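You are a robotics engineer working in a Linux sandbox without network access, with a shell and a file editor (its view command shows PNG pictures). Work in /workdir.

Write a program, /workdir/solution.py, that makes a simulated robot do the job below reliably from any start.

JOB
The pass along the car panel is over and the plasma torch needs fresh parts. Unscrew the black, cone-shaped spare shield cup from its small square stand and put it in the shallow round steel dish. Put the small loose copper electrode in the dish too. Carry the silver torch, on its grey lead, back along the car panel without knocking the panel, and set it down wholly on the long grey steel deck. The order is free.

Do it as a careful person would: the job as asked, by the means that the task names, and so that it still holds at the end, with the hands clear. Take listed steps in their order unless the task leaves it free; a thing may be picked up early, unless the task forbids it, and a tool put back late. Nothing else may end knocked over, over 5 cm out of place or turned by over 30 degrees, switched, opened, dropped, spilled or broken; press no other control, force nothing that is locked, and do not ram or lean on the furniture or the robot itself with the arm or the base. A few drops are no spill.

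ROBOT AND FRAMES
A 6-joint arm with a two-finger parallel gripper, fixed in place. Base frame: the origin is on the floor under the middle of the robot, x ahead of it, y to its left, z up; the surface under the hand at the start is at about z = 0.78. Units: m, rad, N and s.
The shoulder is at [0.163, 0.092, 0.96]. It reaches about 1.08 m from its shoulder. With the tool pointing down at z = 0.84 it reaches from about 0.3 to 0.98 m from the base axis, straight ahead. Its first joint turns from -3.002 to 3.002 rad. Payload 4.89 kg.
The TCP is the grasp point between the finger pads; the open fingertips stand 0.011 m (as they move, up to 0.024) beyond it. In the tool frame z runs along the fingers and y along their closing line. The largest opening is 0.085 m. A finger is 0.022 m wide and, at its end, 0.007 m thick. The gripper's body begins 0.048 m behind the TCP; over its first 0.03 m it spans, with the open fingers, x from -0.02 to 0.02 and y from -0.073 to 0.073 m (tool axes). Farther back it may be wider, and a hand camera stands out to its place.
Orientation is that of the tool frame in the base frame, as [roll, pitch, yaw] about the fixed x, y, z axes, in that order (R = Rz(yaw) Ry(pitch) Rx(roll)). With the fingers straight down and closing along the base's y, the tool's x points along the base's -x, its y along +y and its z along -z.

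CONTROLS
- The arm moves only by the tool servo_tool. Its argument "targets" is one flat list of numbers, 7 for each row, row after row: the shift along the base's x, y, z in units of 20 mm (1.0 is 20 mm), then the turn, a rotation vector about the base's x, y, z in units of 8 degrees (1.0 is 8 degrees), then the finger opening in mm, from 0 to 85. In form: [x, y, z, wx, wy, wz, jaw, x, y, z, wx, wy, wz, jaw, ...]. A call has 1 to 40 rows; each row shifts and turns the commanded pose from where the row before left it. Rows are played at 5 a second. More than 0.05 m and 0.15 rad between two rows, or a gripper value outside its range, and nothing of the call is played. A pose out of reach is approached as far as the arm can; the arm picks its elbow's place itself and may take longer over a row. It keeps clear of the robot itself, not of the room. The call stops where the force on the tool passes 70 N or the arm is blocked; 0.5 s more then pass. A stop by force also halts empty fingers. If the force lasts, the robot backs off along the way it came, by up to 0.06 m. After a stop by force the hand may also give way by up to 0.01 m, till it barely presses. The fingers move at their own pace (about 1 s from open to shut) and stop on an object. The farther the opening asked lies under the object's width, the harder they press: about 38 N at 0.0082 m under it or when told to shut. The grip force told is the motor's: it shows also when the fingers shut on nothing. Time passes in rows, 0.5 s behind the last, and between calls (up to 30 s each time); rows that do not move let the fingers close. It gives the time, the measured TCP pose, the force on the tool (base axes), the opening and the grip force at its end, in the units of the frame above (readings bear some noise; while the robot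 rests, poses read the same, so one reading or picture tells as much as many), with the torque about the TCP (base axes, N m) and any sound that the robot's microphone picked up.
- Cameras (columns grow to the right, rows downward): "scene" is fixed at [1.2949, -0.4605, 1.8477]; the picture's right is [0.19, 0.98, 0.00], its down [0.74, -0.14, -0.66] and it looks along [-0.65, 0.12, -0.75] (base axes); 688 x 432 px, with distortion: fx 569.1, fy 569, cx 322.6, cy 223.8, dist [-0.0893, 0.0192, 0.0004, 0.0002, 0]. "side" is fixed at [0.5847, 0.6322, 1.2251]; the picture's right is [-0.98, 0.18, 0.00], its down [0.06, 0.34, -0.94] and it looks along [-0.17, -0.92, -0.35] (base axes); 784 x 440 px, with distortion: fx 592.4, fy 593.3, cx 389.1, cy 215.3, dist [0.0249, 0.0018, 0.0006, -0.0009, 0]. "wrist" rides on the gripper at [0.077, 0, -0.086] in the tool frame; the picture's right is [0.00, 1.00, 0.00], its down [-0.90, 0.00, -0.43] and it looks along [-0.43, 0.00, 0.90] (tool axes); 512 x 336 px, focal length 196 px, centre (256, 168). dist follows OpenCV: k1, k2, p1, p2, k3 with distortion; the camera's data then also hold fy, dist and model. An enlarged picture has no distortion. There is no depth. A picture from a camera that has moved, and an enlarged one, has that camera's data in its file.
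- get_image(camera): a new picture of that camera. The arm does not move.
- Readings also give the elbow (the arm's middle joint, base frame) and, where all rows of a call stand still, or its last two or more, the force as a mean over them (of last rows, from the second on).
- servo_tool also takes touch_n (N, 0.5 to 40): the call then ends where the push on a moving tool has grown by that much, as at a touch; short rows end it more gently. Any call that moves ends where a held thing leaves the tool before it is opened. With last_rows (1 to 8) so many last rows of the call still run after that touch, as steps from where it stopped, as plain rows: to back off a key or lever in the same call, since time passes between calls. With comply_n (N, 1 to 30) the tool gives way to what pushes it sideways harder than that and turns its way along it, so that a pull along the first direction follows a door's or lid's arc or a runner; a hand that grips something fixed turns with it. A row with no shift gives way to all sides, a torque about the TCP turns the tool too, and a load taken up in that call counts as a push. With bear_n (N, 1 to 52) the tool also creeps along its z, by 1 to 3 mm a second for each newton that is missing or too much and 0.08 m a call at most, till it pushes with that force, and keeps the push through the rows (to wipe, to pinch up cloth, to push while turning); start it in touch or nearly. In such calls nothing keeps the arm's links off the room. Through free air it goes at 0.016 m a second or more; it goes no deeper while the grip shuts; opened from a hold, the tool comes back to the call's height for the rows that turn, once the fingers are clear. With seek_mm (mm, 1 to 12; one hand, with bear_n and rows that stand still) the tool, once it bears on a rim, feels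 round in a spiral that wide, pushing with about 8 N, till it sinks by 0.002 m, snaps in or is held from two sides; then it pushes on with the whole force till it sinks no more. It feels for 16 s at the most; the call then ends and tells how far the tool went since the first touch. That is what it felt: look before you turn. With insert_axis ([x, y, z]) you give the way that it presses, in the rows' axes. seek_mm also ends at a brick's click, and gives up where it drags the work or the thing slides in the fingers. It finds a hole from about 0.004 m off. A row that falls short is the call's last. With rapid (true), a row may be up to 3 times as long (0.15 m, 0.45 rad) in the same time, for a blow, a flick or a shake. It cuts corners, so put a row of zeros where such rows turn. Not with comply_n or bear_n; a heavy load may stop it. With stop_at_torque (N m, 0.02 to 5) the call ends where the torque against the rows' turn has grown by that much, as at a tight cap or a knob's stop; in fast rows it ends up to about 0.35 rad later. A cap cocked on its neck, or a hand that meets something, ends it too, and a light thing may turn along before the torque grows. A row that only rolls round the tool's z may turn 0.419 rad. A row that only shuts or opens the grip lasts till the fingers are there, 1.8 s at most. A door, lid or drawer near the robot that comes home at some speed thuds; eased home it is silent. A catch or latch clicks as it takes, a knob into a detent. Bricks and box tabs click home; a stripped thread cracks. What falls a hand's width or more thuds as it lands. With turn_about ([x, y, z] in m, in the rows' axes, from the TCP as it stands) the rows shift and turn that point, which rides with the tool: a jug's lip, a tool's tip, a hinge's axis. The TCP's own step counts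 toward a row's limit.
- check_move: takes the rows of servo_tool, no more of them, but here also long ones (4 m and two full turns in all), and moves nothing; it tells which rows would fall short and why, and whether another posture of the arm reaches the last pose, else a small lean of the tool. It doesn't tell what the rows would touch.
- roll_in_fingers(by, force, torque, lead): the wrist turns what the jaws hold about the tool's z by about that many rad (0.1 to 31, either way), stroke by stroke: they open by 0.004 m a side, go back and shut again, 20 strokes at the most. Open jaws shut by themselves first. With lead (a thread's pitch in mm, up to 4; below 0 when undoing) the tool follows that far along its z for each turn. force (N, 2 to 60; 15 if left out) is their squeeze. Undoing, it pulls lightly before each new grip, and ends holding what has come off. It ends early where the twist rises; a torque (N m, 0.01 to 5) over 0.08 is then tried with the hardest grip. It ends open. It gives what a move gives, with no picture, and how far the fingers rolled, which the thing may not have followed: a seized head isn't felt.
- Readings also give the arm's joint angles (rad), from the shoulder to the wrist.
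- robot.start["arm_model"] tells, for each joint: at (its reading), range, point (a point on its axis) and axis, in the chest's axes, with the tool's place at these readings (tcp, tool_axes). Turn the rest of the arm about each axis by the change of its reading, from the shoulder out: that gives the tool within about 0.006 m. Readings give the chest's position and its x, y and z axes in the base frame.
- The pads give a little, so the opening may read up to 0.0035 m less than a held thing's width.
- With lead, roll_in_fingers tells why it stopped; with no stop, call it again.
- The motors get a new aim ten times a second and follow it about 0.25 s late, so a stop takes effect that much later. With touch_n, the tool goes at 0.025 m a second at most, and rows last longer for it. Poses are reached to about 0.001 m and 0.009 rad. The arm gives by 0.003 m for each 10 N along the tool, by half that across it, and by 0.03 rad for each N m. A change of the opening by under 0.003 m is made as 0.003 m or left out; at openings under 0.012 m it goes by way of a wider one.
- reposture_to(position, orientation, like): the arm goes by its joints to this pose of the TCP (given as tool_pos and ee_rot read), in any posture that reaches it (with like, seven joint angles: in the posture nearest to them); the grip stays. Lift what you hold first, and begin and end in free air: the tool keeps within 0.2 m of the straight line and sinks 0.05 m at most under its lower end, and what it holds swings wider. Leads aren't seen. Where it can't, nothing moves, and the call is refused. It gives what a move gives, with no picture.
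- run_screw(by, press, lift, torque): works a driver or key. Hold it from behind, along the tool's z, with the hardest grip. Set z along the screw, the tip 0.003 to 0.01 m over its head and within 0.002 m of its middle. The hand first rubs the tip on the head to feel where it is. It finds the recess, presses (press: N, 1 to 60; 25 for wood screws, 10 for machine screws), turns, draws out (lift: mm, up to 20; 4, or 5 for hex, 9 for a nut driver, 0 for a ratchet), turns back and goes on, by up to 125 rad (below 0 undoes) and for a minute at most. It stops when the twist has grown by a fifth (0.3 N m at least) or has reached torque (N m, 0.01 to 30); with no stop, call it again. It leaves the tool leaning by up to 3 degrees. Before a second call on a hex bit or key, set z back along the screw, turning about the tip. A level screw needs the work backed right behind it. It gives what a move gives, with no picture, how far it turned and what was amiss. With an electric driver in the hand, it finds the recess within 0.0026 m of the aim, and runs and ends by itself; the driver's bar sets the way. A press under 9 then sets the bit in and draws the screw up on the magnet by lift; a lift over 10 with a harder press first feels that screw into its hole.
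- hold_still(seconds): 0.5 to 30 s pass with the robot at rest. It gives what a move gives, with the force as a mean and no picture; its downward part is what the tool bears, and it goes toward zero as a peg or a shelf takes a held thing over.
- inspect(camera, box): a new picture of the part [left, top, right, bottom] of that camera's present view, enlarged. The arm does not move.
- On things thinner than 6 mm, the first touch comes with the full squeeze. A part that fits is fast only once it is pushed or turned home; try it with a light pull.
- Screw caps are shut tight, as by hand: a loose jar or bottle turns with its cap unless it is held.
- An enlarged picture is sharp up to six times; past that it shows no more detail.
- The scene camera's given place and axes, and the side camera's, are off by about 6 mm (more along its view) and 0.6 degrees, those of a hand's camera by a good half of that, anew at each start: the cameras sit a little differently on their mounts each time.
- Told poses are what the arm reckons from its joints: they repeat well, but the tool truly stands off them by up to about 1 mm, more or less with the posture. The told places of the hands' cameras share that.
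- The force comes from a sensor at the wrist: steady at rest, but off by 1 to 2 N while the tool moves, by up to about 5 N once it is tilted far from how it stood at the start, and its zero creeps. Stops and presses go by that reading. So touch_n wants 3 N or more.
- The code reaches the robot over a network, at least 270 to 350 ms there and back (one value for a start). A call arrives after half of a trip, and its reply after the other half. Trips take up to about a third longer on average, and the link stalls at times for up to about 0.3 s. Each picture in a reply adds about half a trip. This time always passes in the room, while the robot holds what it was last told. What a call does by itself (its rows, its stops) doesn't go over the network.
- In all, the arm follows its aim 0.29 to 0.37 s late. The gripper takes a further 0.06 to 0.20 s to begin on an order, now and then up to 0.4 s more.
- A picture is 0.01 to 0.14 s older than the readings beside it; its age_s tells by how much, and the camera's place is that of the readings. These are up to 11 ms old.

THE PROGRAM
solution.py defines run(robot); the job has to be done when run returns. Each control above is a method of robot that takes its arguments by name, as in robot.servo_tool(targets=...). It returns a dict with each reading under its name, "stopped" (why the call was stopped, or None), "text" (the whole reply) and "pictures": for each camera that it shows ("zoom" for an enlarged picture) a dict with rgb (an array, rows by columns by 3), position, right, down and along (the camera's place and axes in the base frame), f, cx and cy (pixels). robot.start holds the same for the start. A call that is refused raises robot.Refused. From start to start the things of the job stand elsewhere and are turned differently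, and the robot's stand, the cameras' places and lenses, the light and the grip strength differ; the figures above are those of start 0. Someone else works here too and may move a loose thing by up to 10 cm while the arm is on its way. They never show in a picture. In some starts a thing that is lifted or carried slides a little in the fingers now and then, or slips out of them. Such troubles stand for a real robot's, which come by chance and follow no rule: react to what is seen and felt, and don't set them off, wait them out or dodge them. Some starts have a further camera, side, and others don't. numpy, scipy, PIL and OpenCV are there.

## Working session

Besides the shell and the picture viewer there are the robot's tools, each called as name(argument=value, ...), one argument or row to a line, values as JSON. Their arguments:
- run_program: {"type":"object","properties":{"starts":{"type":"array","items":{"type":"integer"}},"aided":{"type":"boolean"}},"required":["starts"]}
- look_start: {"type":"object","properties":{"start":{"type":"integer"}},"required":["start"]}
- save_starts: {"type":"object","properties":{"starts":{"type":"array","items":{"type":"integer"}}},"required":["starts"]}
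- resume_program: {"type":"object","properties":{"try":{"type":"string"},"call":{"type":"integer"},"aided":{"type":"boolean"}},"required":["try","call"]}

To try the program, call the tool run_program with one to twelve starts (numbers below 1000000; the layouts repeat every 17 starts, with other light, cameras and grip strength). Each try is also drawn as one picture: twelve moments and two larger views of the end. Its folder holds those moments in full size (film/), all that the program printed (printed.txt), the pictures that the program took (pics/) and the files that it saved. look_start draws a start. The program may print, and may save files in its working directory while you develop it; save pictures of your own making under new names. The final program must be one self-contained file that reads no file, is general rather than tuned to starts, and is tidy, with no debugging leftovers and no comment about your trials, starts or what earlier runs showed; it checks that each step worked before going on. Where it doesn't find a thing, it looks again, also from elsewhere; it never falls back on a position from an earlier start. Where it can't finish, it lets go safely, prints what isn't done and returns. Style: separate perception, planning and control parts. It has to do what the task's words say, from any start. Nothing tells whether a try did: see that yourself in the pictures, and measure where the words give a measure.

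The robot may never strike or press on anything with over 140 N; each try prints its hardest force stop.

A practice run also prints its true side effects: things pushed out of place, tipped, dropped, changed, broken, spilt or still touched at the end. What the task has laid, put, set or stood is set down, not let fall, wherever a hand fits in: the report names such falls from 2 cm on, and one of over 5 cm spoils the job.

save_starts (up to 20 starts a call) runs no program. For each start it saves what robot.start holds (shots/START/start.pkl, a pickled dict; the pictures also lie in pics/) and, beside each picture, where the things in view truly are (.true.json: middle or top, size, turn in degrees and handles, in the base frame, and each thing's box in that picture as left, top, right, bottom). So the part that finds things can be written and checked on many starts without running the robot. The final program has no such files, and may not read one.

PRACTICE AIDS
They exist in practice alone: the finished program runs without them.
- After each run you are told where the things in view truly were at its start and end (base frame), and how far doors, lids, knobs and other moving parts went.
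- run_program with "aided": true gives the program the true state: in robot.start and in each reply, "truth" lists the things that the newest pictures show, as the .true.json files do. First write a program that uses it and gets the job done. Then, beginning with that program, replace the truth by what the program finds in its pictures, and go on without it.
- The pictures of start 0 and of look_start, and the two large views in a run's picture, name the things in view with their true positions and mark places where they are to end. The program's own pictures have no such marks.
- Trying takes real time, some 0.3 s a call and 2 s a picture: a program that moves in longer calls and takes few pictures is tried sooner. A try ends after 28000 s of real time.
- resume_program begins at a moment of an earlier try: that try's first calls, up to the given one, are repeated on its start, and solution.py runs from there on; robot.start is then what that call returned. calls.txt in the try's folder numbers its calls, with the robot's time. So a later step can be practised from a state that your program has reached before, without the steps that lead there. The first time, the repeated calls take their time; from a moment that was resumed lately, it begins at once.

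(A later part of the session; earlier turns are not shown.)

```bash
cd /workdir; cat src/f_scene.py src/g_plan.py src/h_arm.py
```

```text
# ---------------------------------------------------------------------------------------------
# Perception: what is known of the things
# ---------------------------------------------------------------------------------------------
class Scene:
    """The latest sighting of each thing. The see_ methods update one and tell whether it was seen."""

    def __init__(self, deck):
        self.deck = deck
        self.dish = self.stand = self.cup = self.electrode = self.torch = None
        self.cup_screwed_on = True
        self.clutter = np.zeros((0, 4))

    def floor(self, point):
        """The height on which a thing rests at this place."""
        if self.dish and level_distance(point, self.dish.centre) < DISH_RIM_R:
            return DISH_FLOOR_Z
        if self.stand and level_distance(point, self.stand.centre) < STAND_SIDE / 2:
            return STAND_TOP_Z
        return DECK_Z

    def _cup_floor(self, point):
        return STAND_TOP_Z if self.cup_screwed_on else self.floor(point)

    def _area(self, thing, reach):
        if thing is None or reach is None:
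            return self.deck.point(DECK_LENGTH / 2, 0), DECK_LENGTH / 2 + 0.05
        return thing.centre, reach

    def _keep(self, name, sighting):
        if sighting is not None:
            setattr(self, name, sighting)
        return sighting is not None

    def see_dish(self, views, reach=None):
        dish = find_dish(views, self.deck, *self._area(self.dish, reach))
        if dish and self.in_dish(self.electrode):
            self.electrode.centre += dish.centre - self.dish.centre
        return self._keep("dish", dish)

    def see_stand(self, views, reach):
        return self._keep("stand", find_stand(views, self.stand.centre, reach))

    def see_cup(self, views, reach=None):
        seen = self._keep("cup", find_cup(views, self.deck, *self._area(self.cup, reach), self._cup_floor))
        if seen and self.cup_screwed_on:
            self.stand = find_stand(views, self.cup.centre, 0.012) or Sighting(self.cup.centre, self.deck.angle, 0.0)
        return seen

    def cup_has_moved(self, view):
        cup = find_cup([view], self.deck, self.cup.centre, 0.05, self._cup_floor)
        return bool(cup) and cup.upright == self.cup.upright and level_distance(cup.centre, self.cup.centre) > 0.018

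    def see_electrode(self, views, reach=None):
        tips = [(self.cup, 0.007)] if self.cup else []
        if self.torch:
            axis = direction(self.torch.angle)
            tips.append((Cup(at_height(self.torch.centre + (TORCH_NOSE - CUP_HEIGHT) * axis, BARREL_Z), axis), 0.02))
        near, reach = self._area(self.electrode, reach)
        pieces = [(view, piece) for view in views for piece in copper_pieces(view, self.floor, tips)
                  if level_distance(piece.centre, near) < reach and self._in_plain_sight(view, piece.centre)]
        return self._keep("electrode", find_electrode(views, pieces))

    def _in_plain_sight(self, view, point):
        """Whether the point is on the deck and is not seen by way of the dish's mirroring wall."""
        if self.dish:
            pixel = view.project(point)[0]
            rim, floor = (level_distance(view.on_level(pixel, z)[0], self.dish.centre)
                          for z in (DISH_RIM_Z, DISH_FLOOR_Z + ELECTRODE_R))
            if (rim < DISH_RIM_R) != (floor < DISH_FLOOR_R + 0.002):
                return False
        return self.deck.margin(point) > -0.01

    def see_torch(self, views, near, reach):
        return self._keep("torch", find_torch(views, near, reach))

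    def see_clutter(self, views):
        things = ((self.dish, DISH_RIM_R + 0.018), (self.stand, STAND_SIDE), (self.electrode, ELECTRODE_LENGTH))
        self.clutter = find_clutter(views, self.deck, [(*thing.centre[:2], r) for thing, r in things if thing])

    def in_dish(self, thing):
        return bool(thing and self.dish) and level_distance(thing.centre, self.dish.centre) < DISH_FLOOR_R - 0.003

    def torch_points(self):
        """Points along the torch's barrel, from its rear to its nose."""
        return self.torch.centre + np.linspace(TORCH_REAR, TORCH_NOSE, 12)[:, None] * direction(self.torch.angle)

    def torch_on_deck(self):
        half_widths = np.linspace(TORCH_R, 0.01, 12)
        return bool(self.torch) and bool(np.all(self.deck.margin(self.torch_points()) > half_widths))

    def obstacles(self, *without):
        """Discs (x, y, radius, top) over the things, apart from the named ones."""
        def known(name):
            return None if name in without else getattr(self, name)

        discs = []
        if known("dish"):
            rim = [self.dish.centre + (DISH_RIM_R - 0.003) * direction(a) for a in np.radians(np.arange(0, 360, 6))]
            discs += [(*point[:2], 0.005, DISH_RIM_Z + 0.002) for point in rim]
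        if known("stand"):
            discs += [(*self.stand.centre[:2], 0.047, STAND_TOP_Z), (*self.stand.centre[:2], CUP_R, STAND_PEG_Z)]
        if known("cup"):
            for height, radius in ((CUP_SKIRT, CUP_R), (0.042, 0.02), (CUP_HEIGHT, 0.012)):
                point = self.cup.mouth + height * self.cup.axis
                discs.append((*point[:2], radius, point[2] + (0 if self.cup.upright else radius)))
        if known("electrode"):
            discs.append((*self.electrode.centre[:2], ELECTRODE_LENGTH / 2, self.electrode.centre[2] + ELECTRODE_R))
        if known("torch"):
            discs += [(*point[:2], TORCH_R, BARREL_Z + TORCH_R) for point in self.torch_points()]
            discs.append((*(self.torch.centre + 0.015 * direction(self.torch.angle))[:2], 0.042, BLOCK_TOP_Z))
        return np.vstack([self.clutter, np.reshape(discs, (-1, 4))])


# ---------------------------------------------------------------------------------------------
# Planning. The hand points down; its heading is the way from the fingers to the camera.
# ---------------------------------------------------------------------------------------------
HOVER_Z, SURVEY_Z = DECK_Z + 0.14, DECK_Z + 0.36
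ELECTRODE_JAW, CUP_JAW, TORCH_JAW, OPEN_JAW = 0.04, 0.072, 0.07, 0.085
ELECTRODE_HANG, CUP_HANG = FINGERTIP + 0.0015, 0.0305
TORCH_GRIP_Z, TORCH_LOW, TORCH_HIGH = BLOCK_TOP_Z - 0.02, 0.018, 0.056


@dataclass
class Pose:
    """A lean tips the fingers toward the heading; they still close along a level line."""
    position: np.ndarray
    heading: float
    lean: float = 0.0

    @property
    def rotation(self):
        ahead = direction(self.heading)
        upright = Rotation.from_matrix(np.column_stack([ahead, np.cross(-UP, ahead), -UP]))
        return upright * Rotation.from_rotvec([0, self.lean, 0])

    def at(self, z):
        return Pose(at_height(self.position, z), self.heading, self.lean)


class Reach:
    """Where the arm can put the hand, from its model."""

    def __init__(self, start):
        model = start["arm_model"]
        points, axes, tcp = np.array(model["point"]), np.array(model["axis"]), np.array(model["tcp"])
        links = np.diff(points[[1, 3, 4]], axis=0)
        self.pivot = np.array(start["chest position"]) + points[0]
        self.length = np.linalg.norm(np.cross(links, axes[1]), axis=1).sum() - 0.005
        self.sideways = (tcp - points[0]) @ axes[1]
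        self.wrist_link, self.hand_length = np.abs(axes[5:7] @ (tcp - points[5]))
        self.roll_range = model["range"][-1][1]

    def inward(self, point):
        """The heading at which the last joint is in the middle of its range."""
        offset = point - self.pivot
        return bearing(offset) - np.arcsin(self.sideways / max(np.hypot(*offset[:2]), 0.2)) + np.pi

    def inner_heading(self, point, heading):
        """This heading or its opposite, whichever the wrist takes more easily there."""
        return self.inward(point) + wrap(heading - self.inward(point), np.pi)

    def spare_roll(self, pose):
        """How much further the last joint could safely turn at this pose."""
        return self.roll_range - 0.15 - abs(wrap(pose.heading - self.inward(pose.position)))

    def ceiling(self, pose):
        """The highest level to which this pose can be raised."""
        fingers = pose.rotation.apply(UP)
        wrist = pose.position - self.hand_length * fingers
        outward = -direction(self.inward(wrist))
        link = np.cross(fingers, np.cross(UP, outward))
        forearm_end = wrist - self.wrist_link * link / np.linalg.norm(link) - self.pivot
        room = self.length ** 2 - (forearm_end @ outward) ** 2
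        return pose.position[2] - forearm_end[2] + np.sqrt(room) if room > 0 else -np.inf

    def drawn_in(self, point):
        """The point, moved level toward the robot until the upright hand reaches it."""
        step = 0.004 * direction(bearing(self.pivot - point))
        while self.ceiling(Pose(point, 0.0)) < point[2] and level_distance(point, self.pivot) > 0.4:
            point = point + step
        return point

    def allows(self, pose):
        return self.spare_roll(pose) > 0 and self.ceiling(pose) > pose.position[2] + 0.08


def clearance(pose, jaw, obstacles):
    """The least level distance from the hand to an obstacle that reaches up to it."""
    # Fingers, their links, the body and the camera: from and to along the heading, half width, underside.
    parts = ((-FINGER_WIDTH / 2, FINGER_WIDTH / 2, jaw / 2 + 0.01, -FINGERTIP),
             (-0.02, 0.02, jaw / 2 + 0.03, 0.015), (-0.04, 0.04, 0.073, PALM), (0.0, 0.11, 0.045, 0.06))
    offsets = obstacles[:, :2] - pose.position[:2]
    x, y = offsets @ direction(pose.heading)[:2], offsets @ direction(pose.heading + np.pi / 2)[:2]
    least, sine = 1.0, np.sin(pose.lean)
    for rear, front, half, underside in parts:
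        along = x - np.clip(x, rear - (underside + 0.03) * sine, front - underside * sine)
        gaps = np.hypot(along, y - np.clip(y, -half, half)) - obstacles[:, 2]
        lowest = pose.position[2] + underside * np.cos(pose.lean) + rear * sine
        least = gaps[obstacles[:, 3] > lowest - 0.003].min(initial=least)
    return float(least)


def gaps_to_line(start, end, obstacles):
    line, offsets = (end - start)[:2], obstacles[:, :2] - start[:2]
    nearest = np.clip(offsets @ line / (line @ line + 1e-12), 0, 1)[:, None] * line
    return np.linalg.norm(offsets - nearest, axis=1) - obstacles[:, 2]


def travel_height(start, end, hang, obstacles):
    """The lowest TCP height at which the hand, however turned, and what hangs under it pass over everything."""
    gaps = gaps_to_line(start, end, obstacles)
    undersides = np.select([gaps < 0.05, gaps < 0.085, gaps < 0.13], [-hang, 0.015, 0.06], 1.0)
    return float(np.max(obstacles[:, 3] - undersides, initial=DISH_RIM_Z + hang)) + 0.013


def best_pose(choices, jaw, obstacles, reach):
    """Of (pose, cost) pairs, the cheapest that the arm reaches and that leaves room round the hand."""
    rated = [(cost - 400 * min(room, 0.012) - 0.2 * reach.spare_roll(pose), pose)
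             for pose, cost in choices for room in [clearance(pose, jaw, obstacles)]
             if room > -0.008 and reach.allows(pose)]
    if not rated:
        raise Setback("the place is out of reach, or there is no room for the hand")
    return min(rated, key=lambda choice: choice[0])[1]


def plan_electrode_grasp(scene, reach, like=None):
    """A grasp across the electrode, leaning out if it lies far off, and within a quarter turn of a pose `like` it."""
    piece, choices = scene.electrode, []
    for half, skew, lean in itertools.product((0, np.pi), np.radians(np.arange(-50, 51, 10)), (0, 0.3, 0.45, 0.6)):
        heading = piece.angle + half + skew
        z = scene.floor(piece.centre) + ELECTRODE_HANG * np.cos(lean) + FINGER_WIDTH / 2 * np.sin(lean)
        position = at_height(piece.centre - 0.01 * np.sin(lean) * direction(heading), z)
        if like is None or abs(wrap(heading - like.heading)) < np.pi / 2:
            choices.append((Pose(position, heading, lean), 3 * abs(skew) + 4 * skew ** 2 + 6 * lean + 3 * (lean > 0)))
    return best_pose(choices, ELECTRODE_JAW, scene.obstacles("electrode"), reach)


def plan_cup_grasp(scene, reach):
    """A grasp across the skirt of the loose cup, standing or lying."""
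    cup = scene.cup
    if cup.upright:
        position, headings = cup.mouth + CUP_HANG * UP, np.radians(np.arange(0, 360, 15))
    else:
        position = at_height(cup.mouth + 0.8 * CUP_SKIRT * cup.axis, scene.floor(cup.centre) + FINGERTIP + 0.002)
        headings = bearing(cup.axis) + np.array([0, np.pi])
    choices = [(Pose(position, heading), 0.0) for heading in headings]
    return best_pose(choices, CUP_JAW, scene.obstacles("cup", "stand"), reach)


def plan_drop(scene, name, hang, jaw, ahead, heading, reach):
    """Where the TCP sets the named thing down in the dish, whose middle lies `ahead` of the TCP.

    The electrode goes to one side and the cup a little to the other, with the fingers beside both.
    """
    other = scene.cup if name == "electrode" else scene.electrode
    offset = 0.036 if name == "electrode" else 0.017 * scene.in_dish(other)
    choices = []
    for angle in heading + np.radians(np.arange(0, 360, 15)):
        for side in (-1, 1):
            middle = scene.dish.centre + side * offset * direction(angle)
            cost = abs(wrap(angle - heading)) / 3 + 0.3 * (side > 0)
            if scene.in_dish(other):
                cost -= 300 * level_distance(middle, other.centre)
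            choices.append((Pose(at_height(middle - ahead * direction(angle), DISH_FLOOR_Z + hang), angle), cost))
    return best_pose(choices, jaw, scene.obstacles(name), reach)


@dataclass
class TorchRoute:
    """The way from the pass line to the deck. Its points hold the torch's lift as their z."""
    forward: np.ndarray
    heading: float
    points: list

    def ahead_of(self, point):
        """The points still to come from here, the first of them straight above."""
        progress = [p @ self.forward for p in self.points]
        lift = np.interp(point @ self.forward, progress, [p[2] for p in self.points])
        rest = [p for p, s in zip(self.points[:-1], progress) if s > point @ self.forward + 0.01]
        return [at_height(point, lift)] + rest + self.points[-1:]


def plan_torch_route(scene):
    """Low along the panel and a little off it till the nose is at the deck, then up and over to a free lane."""
    deck, torch = scene.deck, scene.torch
    forward = deck.across * np.sign((deck.end - torch.centre) @ deck.across)
    line = float((torch.centre - deck.end) @ deck.along)
    start = float((torch.centre - deck.end) @ forward)
    edge, rest = -DECK_WIDTH / 2, -(TORCH_REAR + TORCH_NOSE) / 2 + 0.015

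    def point(along, ahead, lift=0.0):
        return at_height(deck.end + along * deck.along + ahead * forward, lift)

    def cost(lane):
        obstacles = scene.obstacles("torch")
        room = min(gaps_to_line(point(lane, rest), point(lane, rest + TORCH_NOSE), obstacles).min(initial=1.0),
                   gaps_to_line(point(lane - 0.02, edge), point(lane, rest), obstacles).min(initial=1.0))
        return abs(lane - line - 0.09) - 20 * min(room, TORCH_R + 0.025)

    lane = min(line + np.arange(-0.05, 0.2, 0.01), key=cost)
    clear = line - 0.03
    return TorchRoute(forward, torch.angle, [
        point(clear, start + 0.05, TORCH_LOW),
        point(clear, (start + edge - TORCH_NOSE) / 2, TORCH_LOW),
        point(clear, edge - TORCH_NOSE - 0.02, TORCH_LOW),
        point(clear, edge - TORCH_NOSE + 0.01, TORCH_HIGH),
        point((clear + lane) / 2, edge - 0.05, TORCH_HIGH),
        point(lane, rest - 0.085, TORCH_HIGH),
        point(lane, rest, TORCH_HIGH)])


# ---------------------------------------------------------------------------------------------
# Control: the arm
# ---------------------------------------------------------------------------------------------
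class Arm:
    ROWS_PER_SECOND, SHIFT_UNIT, TURN_UNIT = 5, 0.02, np.radians(8)
    GIVE = 0.0004  # m along the tool for each N

    def __init__(self, robot):
        self.robot, self.reading = robot, robot.start
        self.jaw = min(self.gap, OPEN_JAW)
        self.weightless = self.upward_force
        self.reach = Reach(robot.start)
        picture, inverse = robot.start["pictures"]["wrist"], self.rotation.inv()
        self.camera = dict(picture, position=inverse.apply(picture["position"] - self.position),
                           **{axis: inverse.apply(picture[axis]) for axis in ("right", "down", "along")})

    @property
    def position(self):
        return np.array(self.reading["tool_pos"])

    @property
    def rotation(self):
        return Rotation.from_euler("xyz", self.reading["ee_rot"])

    @property
    def heading(self):
        return bearing(self.rotation.apply([1, 0, 0]))

    @property
    def pose(self):
        lean = float(np.arcsin(self.rotation.apply([1, 0, 0])[2]))
        return Pose(self.position, self.heading, lean if abs(lean) > 0.08 else 0.0)

    @property
    def gap(self):
        return self.reading["finger_gap"]

    @property
    def upward_force(self):
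        return self.reading.get("mean force", self.reading["ft_force"])[2]

    def play(self, steps, **options):
        """Play (shift, turn) rows with the present jaw; returns why they were stopped, if they were."""
        rows = [[*np.divide(shift, self.SHIFT_UNIT), *np.divide(turn, self.TURN_UNIT), 1000 * self.jaw]
                for shift, turn in steps]
        for first in range(0, len(rows), 40):
            self.reading = self.robot.servo_tool(targets=np.ravel(rows[first:first + 40]).tolist(), **options)
            if self.reading["stopped"]:
                break
        return self.reading["stopped"]

    def wait(self, rows=2, **options):
        return self.play([(np.zeros(3), np.zeros(3))] * rows, **options)

    def try_move(self, goal, speed=0.14, **options):
        """Go straight there, turning the way that the last joint allows; returns why it stopped short, if it did."""
        start, inward = self.pose, self.reach.inward
        first, last = (inward(p.position) + wrap(p.heading - inward(p.position)) for p in (start, goal))
        shift = goal.position - start.position
        count = int(np.ceil(max(np.linalg.norm(shift) * self.ROWS_PER_SECOND / speed,
                                (abs(last - first) + abs(goal.lean - start.lean)) / 0.13, 1)))
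        angles = np.linspace([first, start.lean], [last, goal.lean], count + 1)[1:]
        turns = [self.rotation] + [Pose(goal.position, *pair).rotation for pair in angles]
        return self.play([(shift / count, (b * a.inv()).as_rotvec()) for a, b in zip(turns, turns[1:])], **options)

    def move(self, goal, **options):
        stopped = self.try_move(goal, **options)
        if stopped or np.linalg.norm(self.position - goal.position) > 0.012:
            trouble = Collision if "passed its limit" in (stopped or "") else Setback
            raise trouble(f"the hand {stopped or 'fell short of its goal'}")

    def move_z(self, z, **options):
        self.move(self.pose.at(z), **options)

    def rise_to(self, z, **options):
        """Go up to z at least and stand the hand upright, drawing it in where the arm is too short for that."""
        straight = min(z, self.reach.ceiling(self.pose))
        if self.position[2] < straight - 0.003:
            self.move_z(straight, **options)
        place = self.reach.drawn_in(at_height(self.position, max(z, self.position[2])))
        if np.linalg.norm(place - self.position) > 0.005 or self.pose.lean > 0:
            self.move(Pose(place, self.heading), **options)

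    def lower_to_touch(self, z, force):
        """Go down slowly, to z at the lowest; tells whether something was touched."""
        stopped = self.try_move(self.pose.at(z), speed=0.015, touch_n=force)
        return bool(stopped) and self.position[2] > z + 0.001

    def set_jaw(self, opening):
        self.jaw = opening
        self.wait(3)

    def twist(self, angle, press):
        """Turn anticlockwise about the fingers while bearing down, and take the load off again."""
        free = self.upward_force
        self.wait(8, bear_n=press)
        count = int(np.ceil(angle / np.radians(16)))
        stopped = self.play([(np.zeros(3), angle / count * UP)] * count, bear_n=press)
        self.ease_to(free)
        return stopped

    def ease_to(self, force):
        """Creep up or down until the upward force on the tool is about this."""
        for _ in range(5):
            excess = self.upward_force - force
            if abs(excess) < 1.5:
                break
            self.play([(excess * self.GIVE / 2 * UP, np.zeros(3))] * 2 + [(np.zeros(3), np.zeros(3))] * 2)

    def _hand(self):
        """What the fingers, and a thing in them, hide of the wrist view."""
        if self.jaw > 0:
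            return 0.09, 0.50, 2.8 * self.gap
        return (0.08, -0.13, 0.22) if self.gap > 0.025 else (0.06, 0.06, 0.24)

    def look(self, masked=True):
        return View(self.robot.get_image(camera="wrist")["pictures"]["wrist"], self._hand() if masked else None)

    def look_closely(self, point, half):
        """An enlarged wrist picture that reaches `half` to each side of the point."""
        camera, local = self.camera, self.rotation.inv().apply(point - self.position) - self.camera["position"]
        depth = local @ camera["along"]
        middle = camera["f"] * np.array([local @ camera["right"], local @ camera["down"]]) / depth
        size = np.array(camera["rgb"].shape[1::-1])
        reach = np.clip(camera["f"] * half / depth, 30, size[1] / 2) * size / size[1]
        middle = np.clip(middle + [camera["cx"], camera["cy"]], reach, size - reach)
        box = [int(value) for value in (*(middle - reach), *(middle + reach))]
        return View(self.robot.inspect(camera="wrist", box=box)["pictures"]["zoom"], self._hand())
```

```bash
cd /workdir; cat src/i_job.py; cat dev/harness.py
```

```text
# ---------------------------------------------------------------------------------------------
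# Control: the job
# ---------------------------------------------------------------------------------------------
@dataclass
class Load:
    """A part in the fingers: how far it hangs under the TCP, the gap it was taken with, how far
    it slides for each metre that the gap shrinks, and how far its middle lies ahead of the TCP."""
    name: str
    hang: float
    gap: float
    taper: float = 0.0
    ahead: float = 0.0

    def check(self, gap):
        if gap < 0.6 * self.gap:
            raise Setback(f"the {self.name} has slipped out of the fingers")

    def hang_at(self, gap):
        """With room for a slide that the gap does not show."""
        shrink = self.gap - gap
        return self.hang + bool(self.taper) * (0.006 if shrink < 0.001 else 0.012 + self.taper * shrink)


class Job:
    ATTEMPTS = 5
    # Azimuth and lean (degrees) of the views on a sweep; radius, height and turn (degrees) of each sweep.
    STATIONS = ((-80, -8), (-60, -8), (-40, -8), (-15, -8), (15, -8), (-5, -32))
    SWEEPS = ((0.56, SURVEY_Z + 0.01, 0), (0.61, SURVEY_Z + 0.07, 10))
    # Turn (degrees), push that holds the loose stand by friction (N), and whether to try lifting afterwards.
    STROKES = ((288, 40, False), (292, 6, True), (96, 6, True), (48, 50, False), (288, 6, True), (256, 6, True))

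    def __init__(self, robot):
        self.arm, self.refusal = Arm(robot), robot.Refused
        self.scene = self.route = None
        self.strokes = list(self.STROKES)

    # ----- looking ---------------------------------------------------------------------------
    def sweep(self, radius, z, turn):
        """Pictures of the work place from an arc about the robot."""
        self.arm.rise_to(z)
        views = []
        for azimuth, lean in np.radians(np.add(self.STATIONS, (turn, 0))):
            self.arm.move(Pose(radius * direction(azimuth), azimuth + np.pi, lean).at(z))
            views.append(self.arm.look())
        return views

    def look_round(self):
        """Sweep until both the deck and the torch are seen."""
        views = []
        for radius, z, turn in self.SWEEPS:
            views += self.sweep(radius, z, turn)
            if self.scene is None:
                deck = find_deck(views)
                self.scene = deck and Scene(deck)
            if self.scene and self.scene.see_torch(views, radius * direction(np.radians(-35)), 0.6):
                break
        return views

    def scan_deck(self, closer=False):
        """Pictures along the deck; the closer ones are taken from both of its sides."""
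        deck, views = self.scene.deck, []
        facing = self.arm.reach.inner_heading(deck.end, deck.angle + np.pi / 2)
        if closer:
            stations = [(along, heading, SURVEY_Z - 0.1) for heading, order in ((facing, 1), (facing + np.pi, -1))
                        for along in (0.1, 0.28, 0.46, 0.64)[::order]]
        else:
            stations = [(along, facing, SURVEY_Z) for along in (0.43, 0.16)]
        for along, heading, z in stations:
            place = self.arm.reach.drawn_in(deck.point(along, 0, z) + 0.035 * direction(heading))
            self.hover(Pose(place, heading), z)
            views.append(self.arm.look())
        return views

    def search(self, name, see):
        """Look for a thing from here, then along the deck, then along it more closely."""
        self.arm.rise_to(HOVER_Z + 0.08)
        if not (see([self.arm.look()]) or see(self.scan_deck()) or see(self.scan_deck(closer=True))):
            raise Setback(f"the {name} is not seen on the deck")

    def survey(self):
        views = self.look_round()
        if self.scene is None:
            raise Setback("the deck is not seen")
        scene, above = self.scene, self.scan_deck()
        scene.deck = fit_deck_edges(views + above, scene.deck)
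        for see in (scene.see_dish, scene.see_cup, scene.see_electrode):
            see(above) or see(views + above)
        scene.see_clutter(views + above)

    def check_dish(self):
        """Look into the dish from two sides, or until both parts are seen in it."""
        scene, arm = self.scene, self.arm
        wanted = [name for name in ("electrode", "cup") if name != "cup" or not scene.cup_screwed_on]
        for turn in (0, np.pi / 2):
            heading = self.arm.reach.inner_heading(scene.dish.centre, arm.heading + turn) if turn else arm.heading
            self.hover(Pose(scene.dish.centre - 0.04 * direction(heading), heading), HOVER_Z + 0.04)
            if not scene.see_dish([arm.look()], 0.13):
                self.search("dish", scene.see_dish)
                continue
            views = [arm.look_closely(at_height(scene.dish.centre, DISH_RIM_Z), 0.1)]
            if "cup" in wanted and scene.see_cup(views):
                wanted.remove("cup")
            if "electrode" in wanted and scene.see_electrode(views):
                wanted.remove("electrode")
            if not wanted:
                return
        for name in wanted:
            if scene.in_dish(getattr(scene, name)):
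                setattr(scene, name, None)

    # ----- moving ----------------------------------------------------------------------------
    def hover(self, pose, z=HOVER_Z):
        """Go over everything to a place above the pose."""
        arm, obstacles = self.arm, self.scene.obstacles()
        z = min(max(z, travel_height(pose.position, pose.position, FINGERTIP, obstacles)), arm.reach.ceiling(pose))
        if z < pose.position[2]:
            raise Setback("the place is out of reach")
        arm.rise_to(max(z, travel_height(arm.position, pose.position, FINGERTIP, obstacles)))
        arm.move(Pose(arm.reach.drawn_in(at_height(pose.position, arm.position[2])), pose.heading))
        if pose.lean or np.linalg.norm(pose.at(z).position - arm.position) > 0.003:
            arm.move(pose.at(z))

    def grip(self, name, least, most):
        self.arm.set_jaw(0)
        if not least < self.arm.gap < most:
            raise Setback(f"the fingers shut to {1000 * self.arm.gap:.0f} mm on the {name}")

    def release(self, z):
        """Open a little, so as to touch nothing beside, and draw up."""
        self.arm.set_jaw(min(self.arm.gap + 0.016, OPEN_JAW))
        self.arm.rise_to(max(z, self.arm.position[2] + 0.03), speed=0.08)
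        self.arm.set_jaw(OPEN_JAW)

    def let_go(self):
        """After a setback: set down whatever is still held, and get the hand clear."""
        arm = self.arm
        try:
            if arm.jaw == 0 and arm.gap > 0.005 and arm.lower_to_touch(DECK_Z + FINGERTIP, 5):
                arm.ease_to(arm.weightless)
            self.release(max(HOVER_Z, arm.position[2] + 0.06))
        except (Setback, Collision, self.refusal) as setback:
            print(f"Could not draw back: {setback}")

    def carry(self, load, pose):
        """Carry a part to above the pose, as low as is safe, feeling on the way that it is still held."""
        arm = self.arm
        for _ in range(30):
            load.check(arm.gap)
            z = travel_height(arm.position, pose.position, load.hang_at(arm.gap), self.scene.obstacles(load.name))
            distance, turn = level_distance(arm.position, pose.position), abs(wrap(pose.heading - arm.heading))
            if arm.position[2] < z - 0.003 or arm.pose.lean:
                arm.rise_to(z, speed=0.04)
            elif turn > 0.03:
                arm.move(Pose(arm.position, pose.heading))
            elif distance > 0.003:
                target = arm.position + (pose.position - arm.position) * min(1.0, 0.05 / distance)
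                arm.move(Pose(target, pose.heading).at(max(z, arm.position[2] - 0.03)), speed=0.06)
            else:
                return
        raise Setback(f"the {load.name} did not arrive")

    def put_in_dish(self, load):
        scene, arm = self.scene, self.arm

        def plan():
            return plan_drop(scene, load.name, load.hang, load.gap + 0.016, load.ahead, arm.heading, arm.reach)

        for _ in range(self.ATTEMPTS):
            heading, expected = plan().heading, scene.dish.centre
            self.carry(load, Pose(expected - 0.045 * direction(heading), heading))
            if not scene.see_dish([arm.look()], 0.13):
                self.search("dish", scene.see_dish)
            elif level_distance(expected, scene.dish.centre) < 0.015:
                break
        else:
            raise Setback("the dish does not stay in place")
        drop = plan()
        self.carry(load, drop)
        arm.lower_to_touch(drop.position[2] - 0.008, 4)
        load.check(arm.gap)
        if arm.position[2] > DISH_FLOOR_Z + load.hang_at(arm.gap) + 0.014:
            raise Setback(f"the {load.name} met something above the dish's floor")
        self.release(HOVER_Z + 0.04)
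        self.check_dish()

    # ----- the electrode ---------------------------------------------------------------------
    def electrode_stays(self, half, tolerance):
        """Look closely; tells whether the electrode lies outside the dish, about where it was last seen."""
        scene, before = self.scene, self.scene.electrode.centre
        if not scene.see_electrode([self.arm.look_closely(before, half)], 0.1):
            scene.electrode = None
            return False
        return level_distance(before, scene.electrode.centre) < tolerance and not scene.in_dish(scene.electrode)

    def reach_electrode(self):
        """Bring the open fingers round the electrode, looking on the way down that it still lies there."""
        scene, arm = self.scene, self.arm
        for _ in range(self.ATTEMPTS):
            if scene.electrode is None:
                self.search("electrode", scene.see_electrode)
            if scene.in_dish(scene.electrode):
                return False
            self.hover(plan_electrode_grasp(scene, arm.reach))
            if not self.electrode_stays(0.06, 0.025):
                continue
            grasp = plan_electrode_grasp(scene, arm.reach, like=arm.pose)
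            sighted, arm.jaw = scene.electrode.centre, ELECTRODE_JAW
            arm.move(grasp.at(min(arm.position[2], arm.reach.ceiling(grasp))))
            arm.move(grasp.at(grasp.position[2] + 0.025), touch_n=6)
            if self.electrode_stays(0.035, 0.012):
                grasp.position += at_height(scene.electrode.centre - sighted, 0.0)
                arm.move(grasp, touch_n=5)
                return True
        raise Setback("the electrode does not stay in place")

    def move_electrode(self):
        if self.scene.dish is None:
            self.search("dish", self.scene.see_dish)
        if not self.reach_electrode():
            return self.check_dish()
        hang = ELECTRODE_HANG + ELECTRODE_LENGTH / 2 * np.sin(self.arm.pose.lean)
        self.scene.electrode = None
        self.grip("electrode", 0.007, 0.027)
        self.put_in_dish(Load("electrode", hang, self.arm.gap))

    # ----- the cup ---------------------------------------------------------------------------
    def locate_cup(self):
        """Look at the cup from opposite sides, so that the error of the camera's mount cancels."""
        scene, arm = self.scene, self.arm
        for _ in range(self.ATTEMPTS):
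            if scene.cup is None:
                self.search("cup", scene.see_cup)
            middle, cups = scene.cup.centre, []
            for turn in np.radians([25, -155]):
                self.hover(Pose(middle, arm.reach.inward(middle) + turn))
                if scene.see_cup([arm.look_closely(middle, 0.075)], 0.06):
                    cups.append(scene.cup)
            if len(cups) < 2:
                scene.cup = None
            elif cups[0].upright == cups[1].upright and all(level_distance(c.centre, middle) < 0.018 for c in cups):
                axis = cups[0].axis + cups[1].axis
                scene.cup = Cup((cups[0].mouth + cups[1].mouth) / 2, axis / np.linalg.norm(axis))
                return
        raise Setback("the cup does not stay in place")

    def grip_cup(self, grasp):
        arm = self.arm
        arm.jaw = CUP_JAW
        arm.move(grasp.at(arm.position[2]))
        arm.try_move(grasp, touch_n=6)
        arm.wait()
        arm.weightless = arm.upward_force
        if arm.position[2] > grasp.position[2] + 0.004:
            raise Setback("the hand met something on its way down to the cup")
        if self.scene.cup_has_moved(arm.look(masked=False)):
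            raise Setback("the cup is no longer between the fingers")
        self.grip("cup", 2 * CUP_R - 0.004, 2 * CUP_R + 0.004)
        return Load("cup", CUP_HANG, arm.gap, taper=(CUP_NECK - CUP_SKIRT) / (CUP_R - CUP_NECK_R) / 2)

    def comes_off(self, load):
        """Lift the cup; if the stand comes with it, as weight and picture tell, set both down again."""
        scene, arm = self.scene, self.arm
        seat = arm.position
        self.strokes.insert(0, (0, 0, True))
        arm.move_z(seat[2] + 0.014, speed=0.02)
        arm.wait(3)
        if arm.gap < load.gap - 0.002:
            raise Setback("the cup slid in the fingers as it was lifted")
        weight = arm.weightless - arm.upward_force
        if weight < 4.2:
            self.carry(load, Pose(seat - 0.04 * direction(arm.heading), arm.heading))
            if scene.see_stand([arm.look()], 0.015) or weight < 2.2:
                return True
            self.carry(load, Pose(seat, arm.heading))
        self.strokes.pop(0)
        arm.lower_to_touch(seat[2], 5)
        return False

    def unscrew_cup(self):
        """Turn the cup stroke by stroke; ends with it held clear of the stand."""
        scene, arm = self.scene, self.arm
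        seat = scene.cup.mouth + CUP_HANG * UP
        while self.strokes:
            load = self.grip_cup(Pose(seat, arm.reach.inward(seat) - np.radians(155)))
            angle, press, try_lifting = self.strokes.pop(0)
            stopped = angle and arm.twist(np.radians(angle), press)
            if stopped:
                raise Setback(f"the cup did not turn: {stopped}")
            if try_lifting and self.comes_off(load):
                scene.cup_screwed_on = False
                return load
            arm.set_jaw(CUP_JAW)
            arm.move_z(seat[2] + 0.012)
        raise Setback("the cup does not come off its stand")

    def move_cup(self):
        scene, arm = self.scene, self.arm
        if scene.dish is None:
            self.search("dish", scene.see_dish)
        self.locate_cup()
        if scene.in_dish(scene.cup):
            return self.check_dish()
        if scene.cup_screwed_on:
            load = self.unscrew_cup()
        else:
            load = self.grip_cup(plan_cup_grasp(scene, arm.reach))
            if not scene.cup.upright:
                middle = scene.cup.mouth + CUP_HEIGHT / 2 * scene.cup.axis
                load = Load("cup", arm.position[2] - scene.floor(middle), arm.gap,
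                            ahead=float((middle - arm.position) @ direction(arm.heading)))
        scene.cup = None
        self.put_in_dish(load)

    # ----- the torch -------------------------------------------------------------------------
    def check_torch(self, near, angle):
        """Look at the torch from its side; it counts as unknown unless it is seen."""
        views = []
        for ahead in (0.07, 0.0):
            place = self.arm.reach.drawn_in(at_height(near + ahead * direction(angle), SURVEY_Z - 0.02))
            self.hover(Pose(place, self.arm.reach.inner_heading(place, angle + np.pi / 2)), place[2])
            views.append(self.arm.look())
        self.scene.torch = None
        return self.scene.see_torch(views, near, 0.15)

    def reach_torch(self):
        """Bring the open fingers round the grip block, looking from just above that it still stands there."""
        scene, arm = self.scene, self.arm
        for _ in range(self.ATTEMPTS):
            near, angle = (scene.torch.centre, scene.torch.angle) if scene.torch else (arm.position, arm.heading)
            if not self.check_torch(near, angle):
                self.look_round()
                if scene.torch is None:
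                    raise Setback("the torch is not seen standing anywhere")
                continue
            torch = scene.torch
            if scene.torch_on_deck():
                return False
            arm.jaw = TORCH_JAW
            arm.move(Pose(torch.centre, torch.angle).at(BLOCK_TOP_Z + 0.08))
            block = find_block(arm.look(masked=False), torch.centre, torch.angle, [BLOCK_TOP_Z])
            if block and level_distance(block.centre, torch.centre) < 0.014:
                arm.move(Pose((block.centre + torch.centre) / 2, torch.angle).at(BLOCK_TOP_Z + 0.035))
                arm.move_z(TORCH_GRIP_Z, touch_n=6)
                return True
        raise Setback("the torch does not stay in place")

    def block_height(self):
        """How far the grip block's top stands above the TCP, or None where it is not made out."""
        tcp = self.arm.position
        block = find_block(self.arm.look(masked=False), tcp, self.arm.heading, tcp[2] + np.arange(-0.02, 0.036, 0.002))
        return block and block.centre[2] - tcp[2]

    def grip_torch(self):
        self.arm.wait()
        self.arm.weightless = self.arm.upward_force
        self.grip("torch", BLOCK_WIDTH - 0.004, BLOCK_WIDTH + 0.005)
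        return self.block_height()

    def set_torch_down(self):
        if not self.arm.lower_to_touch(TORCH_GRIP_Z - 0.01, 10):
            raise Setback("nothing bears the torch here")
        self.arm.ease_to(self.arm.weightless - 3)

    def move_torch(self):
        scene, arm = self.scene, self.arm
        if self.route is None:
            self.note_changes()
        if not self.reach_torch():
            return
        self.route = self.route or plan_torch_route(scene)
        scene.torch = None
        seated, slid = self.grip_torch(), 0.0
        for index, point in enumerate(self.route.ahead_of(arm.position)):
            if slid > 0.014 and point[2] <= TORCH_LOW:
                self.set_torch_down()
                arm.set_jaw(arm.gap + 0.008)
                arm.move_z(TORCH_GRIP_Z, touch_n=6)
                seated, slid = self.grip_torch(), 0.0
                arm.move_z(TORCH_GRIP_Z + TORCH_LOW, speed=0.04)
            if index == 0:
                arm.move_z(TORCH_GRIP_Z + point[2], speed=0.04)
            else:
                arm.move(Pose(point + (TORCH_GRIP_Z + slid) * UP, self.route.heading), touch_n=25)
            if arm.gap < BLOCK_WIDTH - 0.006:
                raise Setback("the torch has slipped out of the fingers")
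            height = self.block_height()
            if None not in (seated, height):
                slid = max(0.0, seated - height - 0.004)
        self.set_torch_down()
        arm.set_jaw(TORCH_JAW)
        self.release(BLOCK_TOP_Z + 0.1)
        self.check_torch(arm.position, arm.heading)

    def note_changes(self):
        """See afresh what stands on the deck."""
        scene, views = self.scene, self.scan_deck()
        scene.see_dish(views)
        if scene.stand:
            scene.see_stand(views, 0.12)
        scene.see_clutter(views)

    # ----- the whole -------------------------------------------------------------------------
    def attempt(self, what, step):
        try:
            step()
        except (Setback, self.refusal) as setback:
            print(f"While trying to {what}: {setback}.")
            self.let_go()

    def work(self, goals):
        self.attempt("survey the work place", self.survey)
        for _ in range(2 if self.scene else 0):
            for what, step, done in goals:
                for _ in range(self.ATTEMPTS):
                    if not done(self.scene):
                        self.attempt(what, step)
            if self.scene.dish:
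                self.attempt("look into the dish", self.check_dish)
            if all(done(self.scene) for _, _, done in goals):
                break
        self.attempt("draw back", lambda: self.arm.rise_to(SURVEY_Z))

    def run(self):
        goals = (("put the electrode in the dish", self.move_electrode, lambda s: s.in_dish(s.electrode)),
                 ("put the cup in the dish", self.move_cup, lambda s: s.in_dish(s.cup) and not s.cup_screwed_on),
                 ("set the torch on the deck", self.move_torch, lambda s: s.torch_on_deck()))
        try:
            self.work(goals)
        except Collision as collision:
            print(f"Giving up: {collision}.")
            self.let_go()
        left = [what for what, _, done in goals if not (self.scene and done(self.scene))]
        print("Not done: " + "; ".join(left) if left else "Cup and electrode are in the dish, the torch is on the deck.")


def run(robot):
    Job(robot).run()


# ======== dev harness ========
import time as _time, pickle as _pickle, functools as _ft, traceback as _tb
_print=print
_T={}; _G={'n':0,'o':None,'t':0}
_U=np.array([1,-1,0])/2**.5; _V=np.array([1,1,0])/2**.5
def _log(*k):
    with open('log.txt','a') as f: _print(f"{_G['t']:6.1f}",*k,file=f)
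def print(*k): _log('PRINT',*k); _print(f"{_G['t']:.0f}",*k)
def _uv(p):
    p=np.array(p,float)-(_G['o'] if _G['o'] is not None else 0); return f'({p@_U:.3f},{p@_V:.3f},{p[2]:.4f})'
_NAMES={'electrode':'spare electrode','dish':'steel parts dish','cup':'spare shield cup','stand':'left cup stand','torch':'plasma torch'}
class _Robot:
    def __init__(s,r):
        s._r=r; s.start=r.start; s.Refused=r.Refused; s._upd(r.start); s.last=r.start
        if 'plasma torch' in _T: _G['o']=np.array(_T['plasma torch']['centre'])*[1,1,0]+[0.1057,0.6007,0]
    def _upd(s,r):
        for t in r.get('truth',[]): _T[t['name']]=t
    def __getattr__(s,name):
        def call(**kw):
            r=getattr(s._r,name)(**kw); s._upd(r)
            if 'tool_pos' in r:
                _G['t']=r['time']; s.last=r
                ex=[x for x in r['text'].split('\n') if x.split(':')[0] not in ('time','tool_pos','ee_rot','ft_force','ft_torque','finger_gap','grip_force','joint angles','elbow','chest position','chest axes','mean force',"joints allow a turn about the tool's z of")]
                h=np.degrees(bearing(Rotation.from_euler('xyz',r['ee_rot']).apply([1,0,0])))
                _log('   .',len(kw.get('targets',[]))//7,{k:v for k,v in kw.items() if k!='targets'} or '',_uv(r['tool_pos']),f'h{h:.0f}',r.get('mean force',r['ft_force']),'tz',r['ft_torque'][2],'gap',r['finger_gap'],r['grip_force'],[e[:130] for e in ex] or '')
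            else:
                _G['n']+=1; _log('   pic',_G['n'],name)
                _pickle.dump(dict(pictures=r['pictures'],T=dict(_T),gap=s.last['finger_gap'],tool=(np.array(s.last['tool_pos']),Rotation.from_euler('xyz',s.last['ee_rot']).as_matrix())),open(f"{_G['n']:02d}_p.pkl",'wb'))
            return r
        return call
def _desc(x,key=None):
    if isinstance(x,(Sighting,Cup)):
        c=x.centre; s=_uv(c)+(f' a{np.degrees(x.angle):.0f}' if isinstance(x,Sighting) else ' up' if x.upright else f' lying{np.degrees(bearing(x.axis)):.0f}')+f' s{x.score:.2f}'
        t=_T.get(_NAMES.get(key))
        if t:
            tc=np.array(t['centre'])-(.021*direction(np.radians(t['yaw']-90)) if key=='torch' else 0); s+=f" err{level_distance(tc,c)*1e3:.1f} [true {_uv(t['centre'])} y{t['yaw']} t{t['tilt']}]"
        return s
    if isinstance(x,Pose): return _uv(x.position)+f' h{np.degrees(x.heading):.0f}'
    if isinstance(x,TorchRoute): return ' '.join(_uv(p) for p in x.points)
    if isinstance(x,Deck): return _uv(x.end)+f' {np.degrees(x.angle):.1f}'
    if isinstance(x,np.ndarray): return str(x.shape)
    return str(x)[:100]
def _wrap(f,key):
    @_ft.wraps(f)
    def g(*a,**k):
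        t=_time.process_time(); r=f(*a,**k); _log(' ',f.__name__,_desc(r,key),f'{_time.process_time()-t:.1f}s'); return r
    return g
for _n,_k in dict(find_dish='dish',find_stand='stand',find_cup='cup',find_electrode='electrode',find_torch='torch',find_block='torch',find_deck=None,fit_deck_edges=None,find_clutter=None,plan_electrode_grasp=None,plan_cup_grasp=None,plan_drop=None,plan_torch_route=None).items():
    globals()[_n]=_wrap(globals()[_n],_k)
def _wrapm(f):
    def g(s,*a,**k):
        _log(f.__name__,*[x for x in a if isinstance(x,str)]); return f(s,*a,**k)
    return g
for _n in ('survey','search','check_dish','let_go','put_in_dish','move_electrode','locate_cup','grip_cup','comes_off','move_cup','move_torch','check_torch','grip_torch','set_torch_down'):
    if hasattr(Job,_n): setattr(Job,_n,_wrapm(getattr(Job,_n)))
_run=run
def run(robot):
    try: _run(_Robot(robot))
    except Exception: _log(_tb.format_exc()); _print(_tb.format_exc()[-900:])
```

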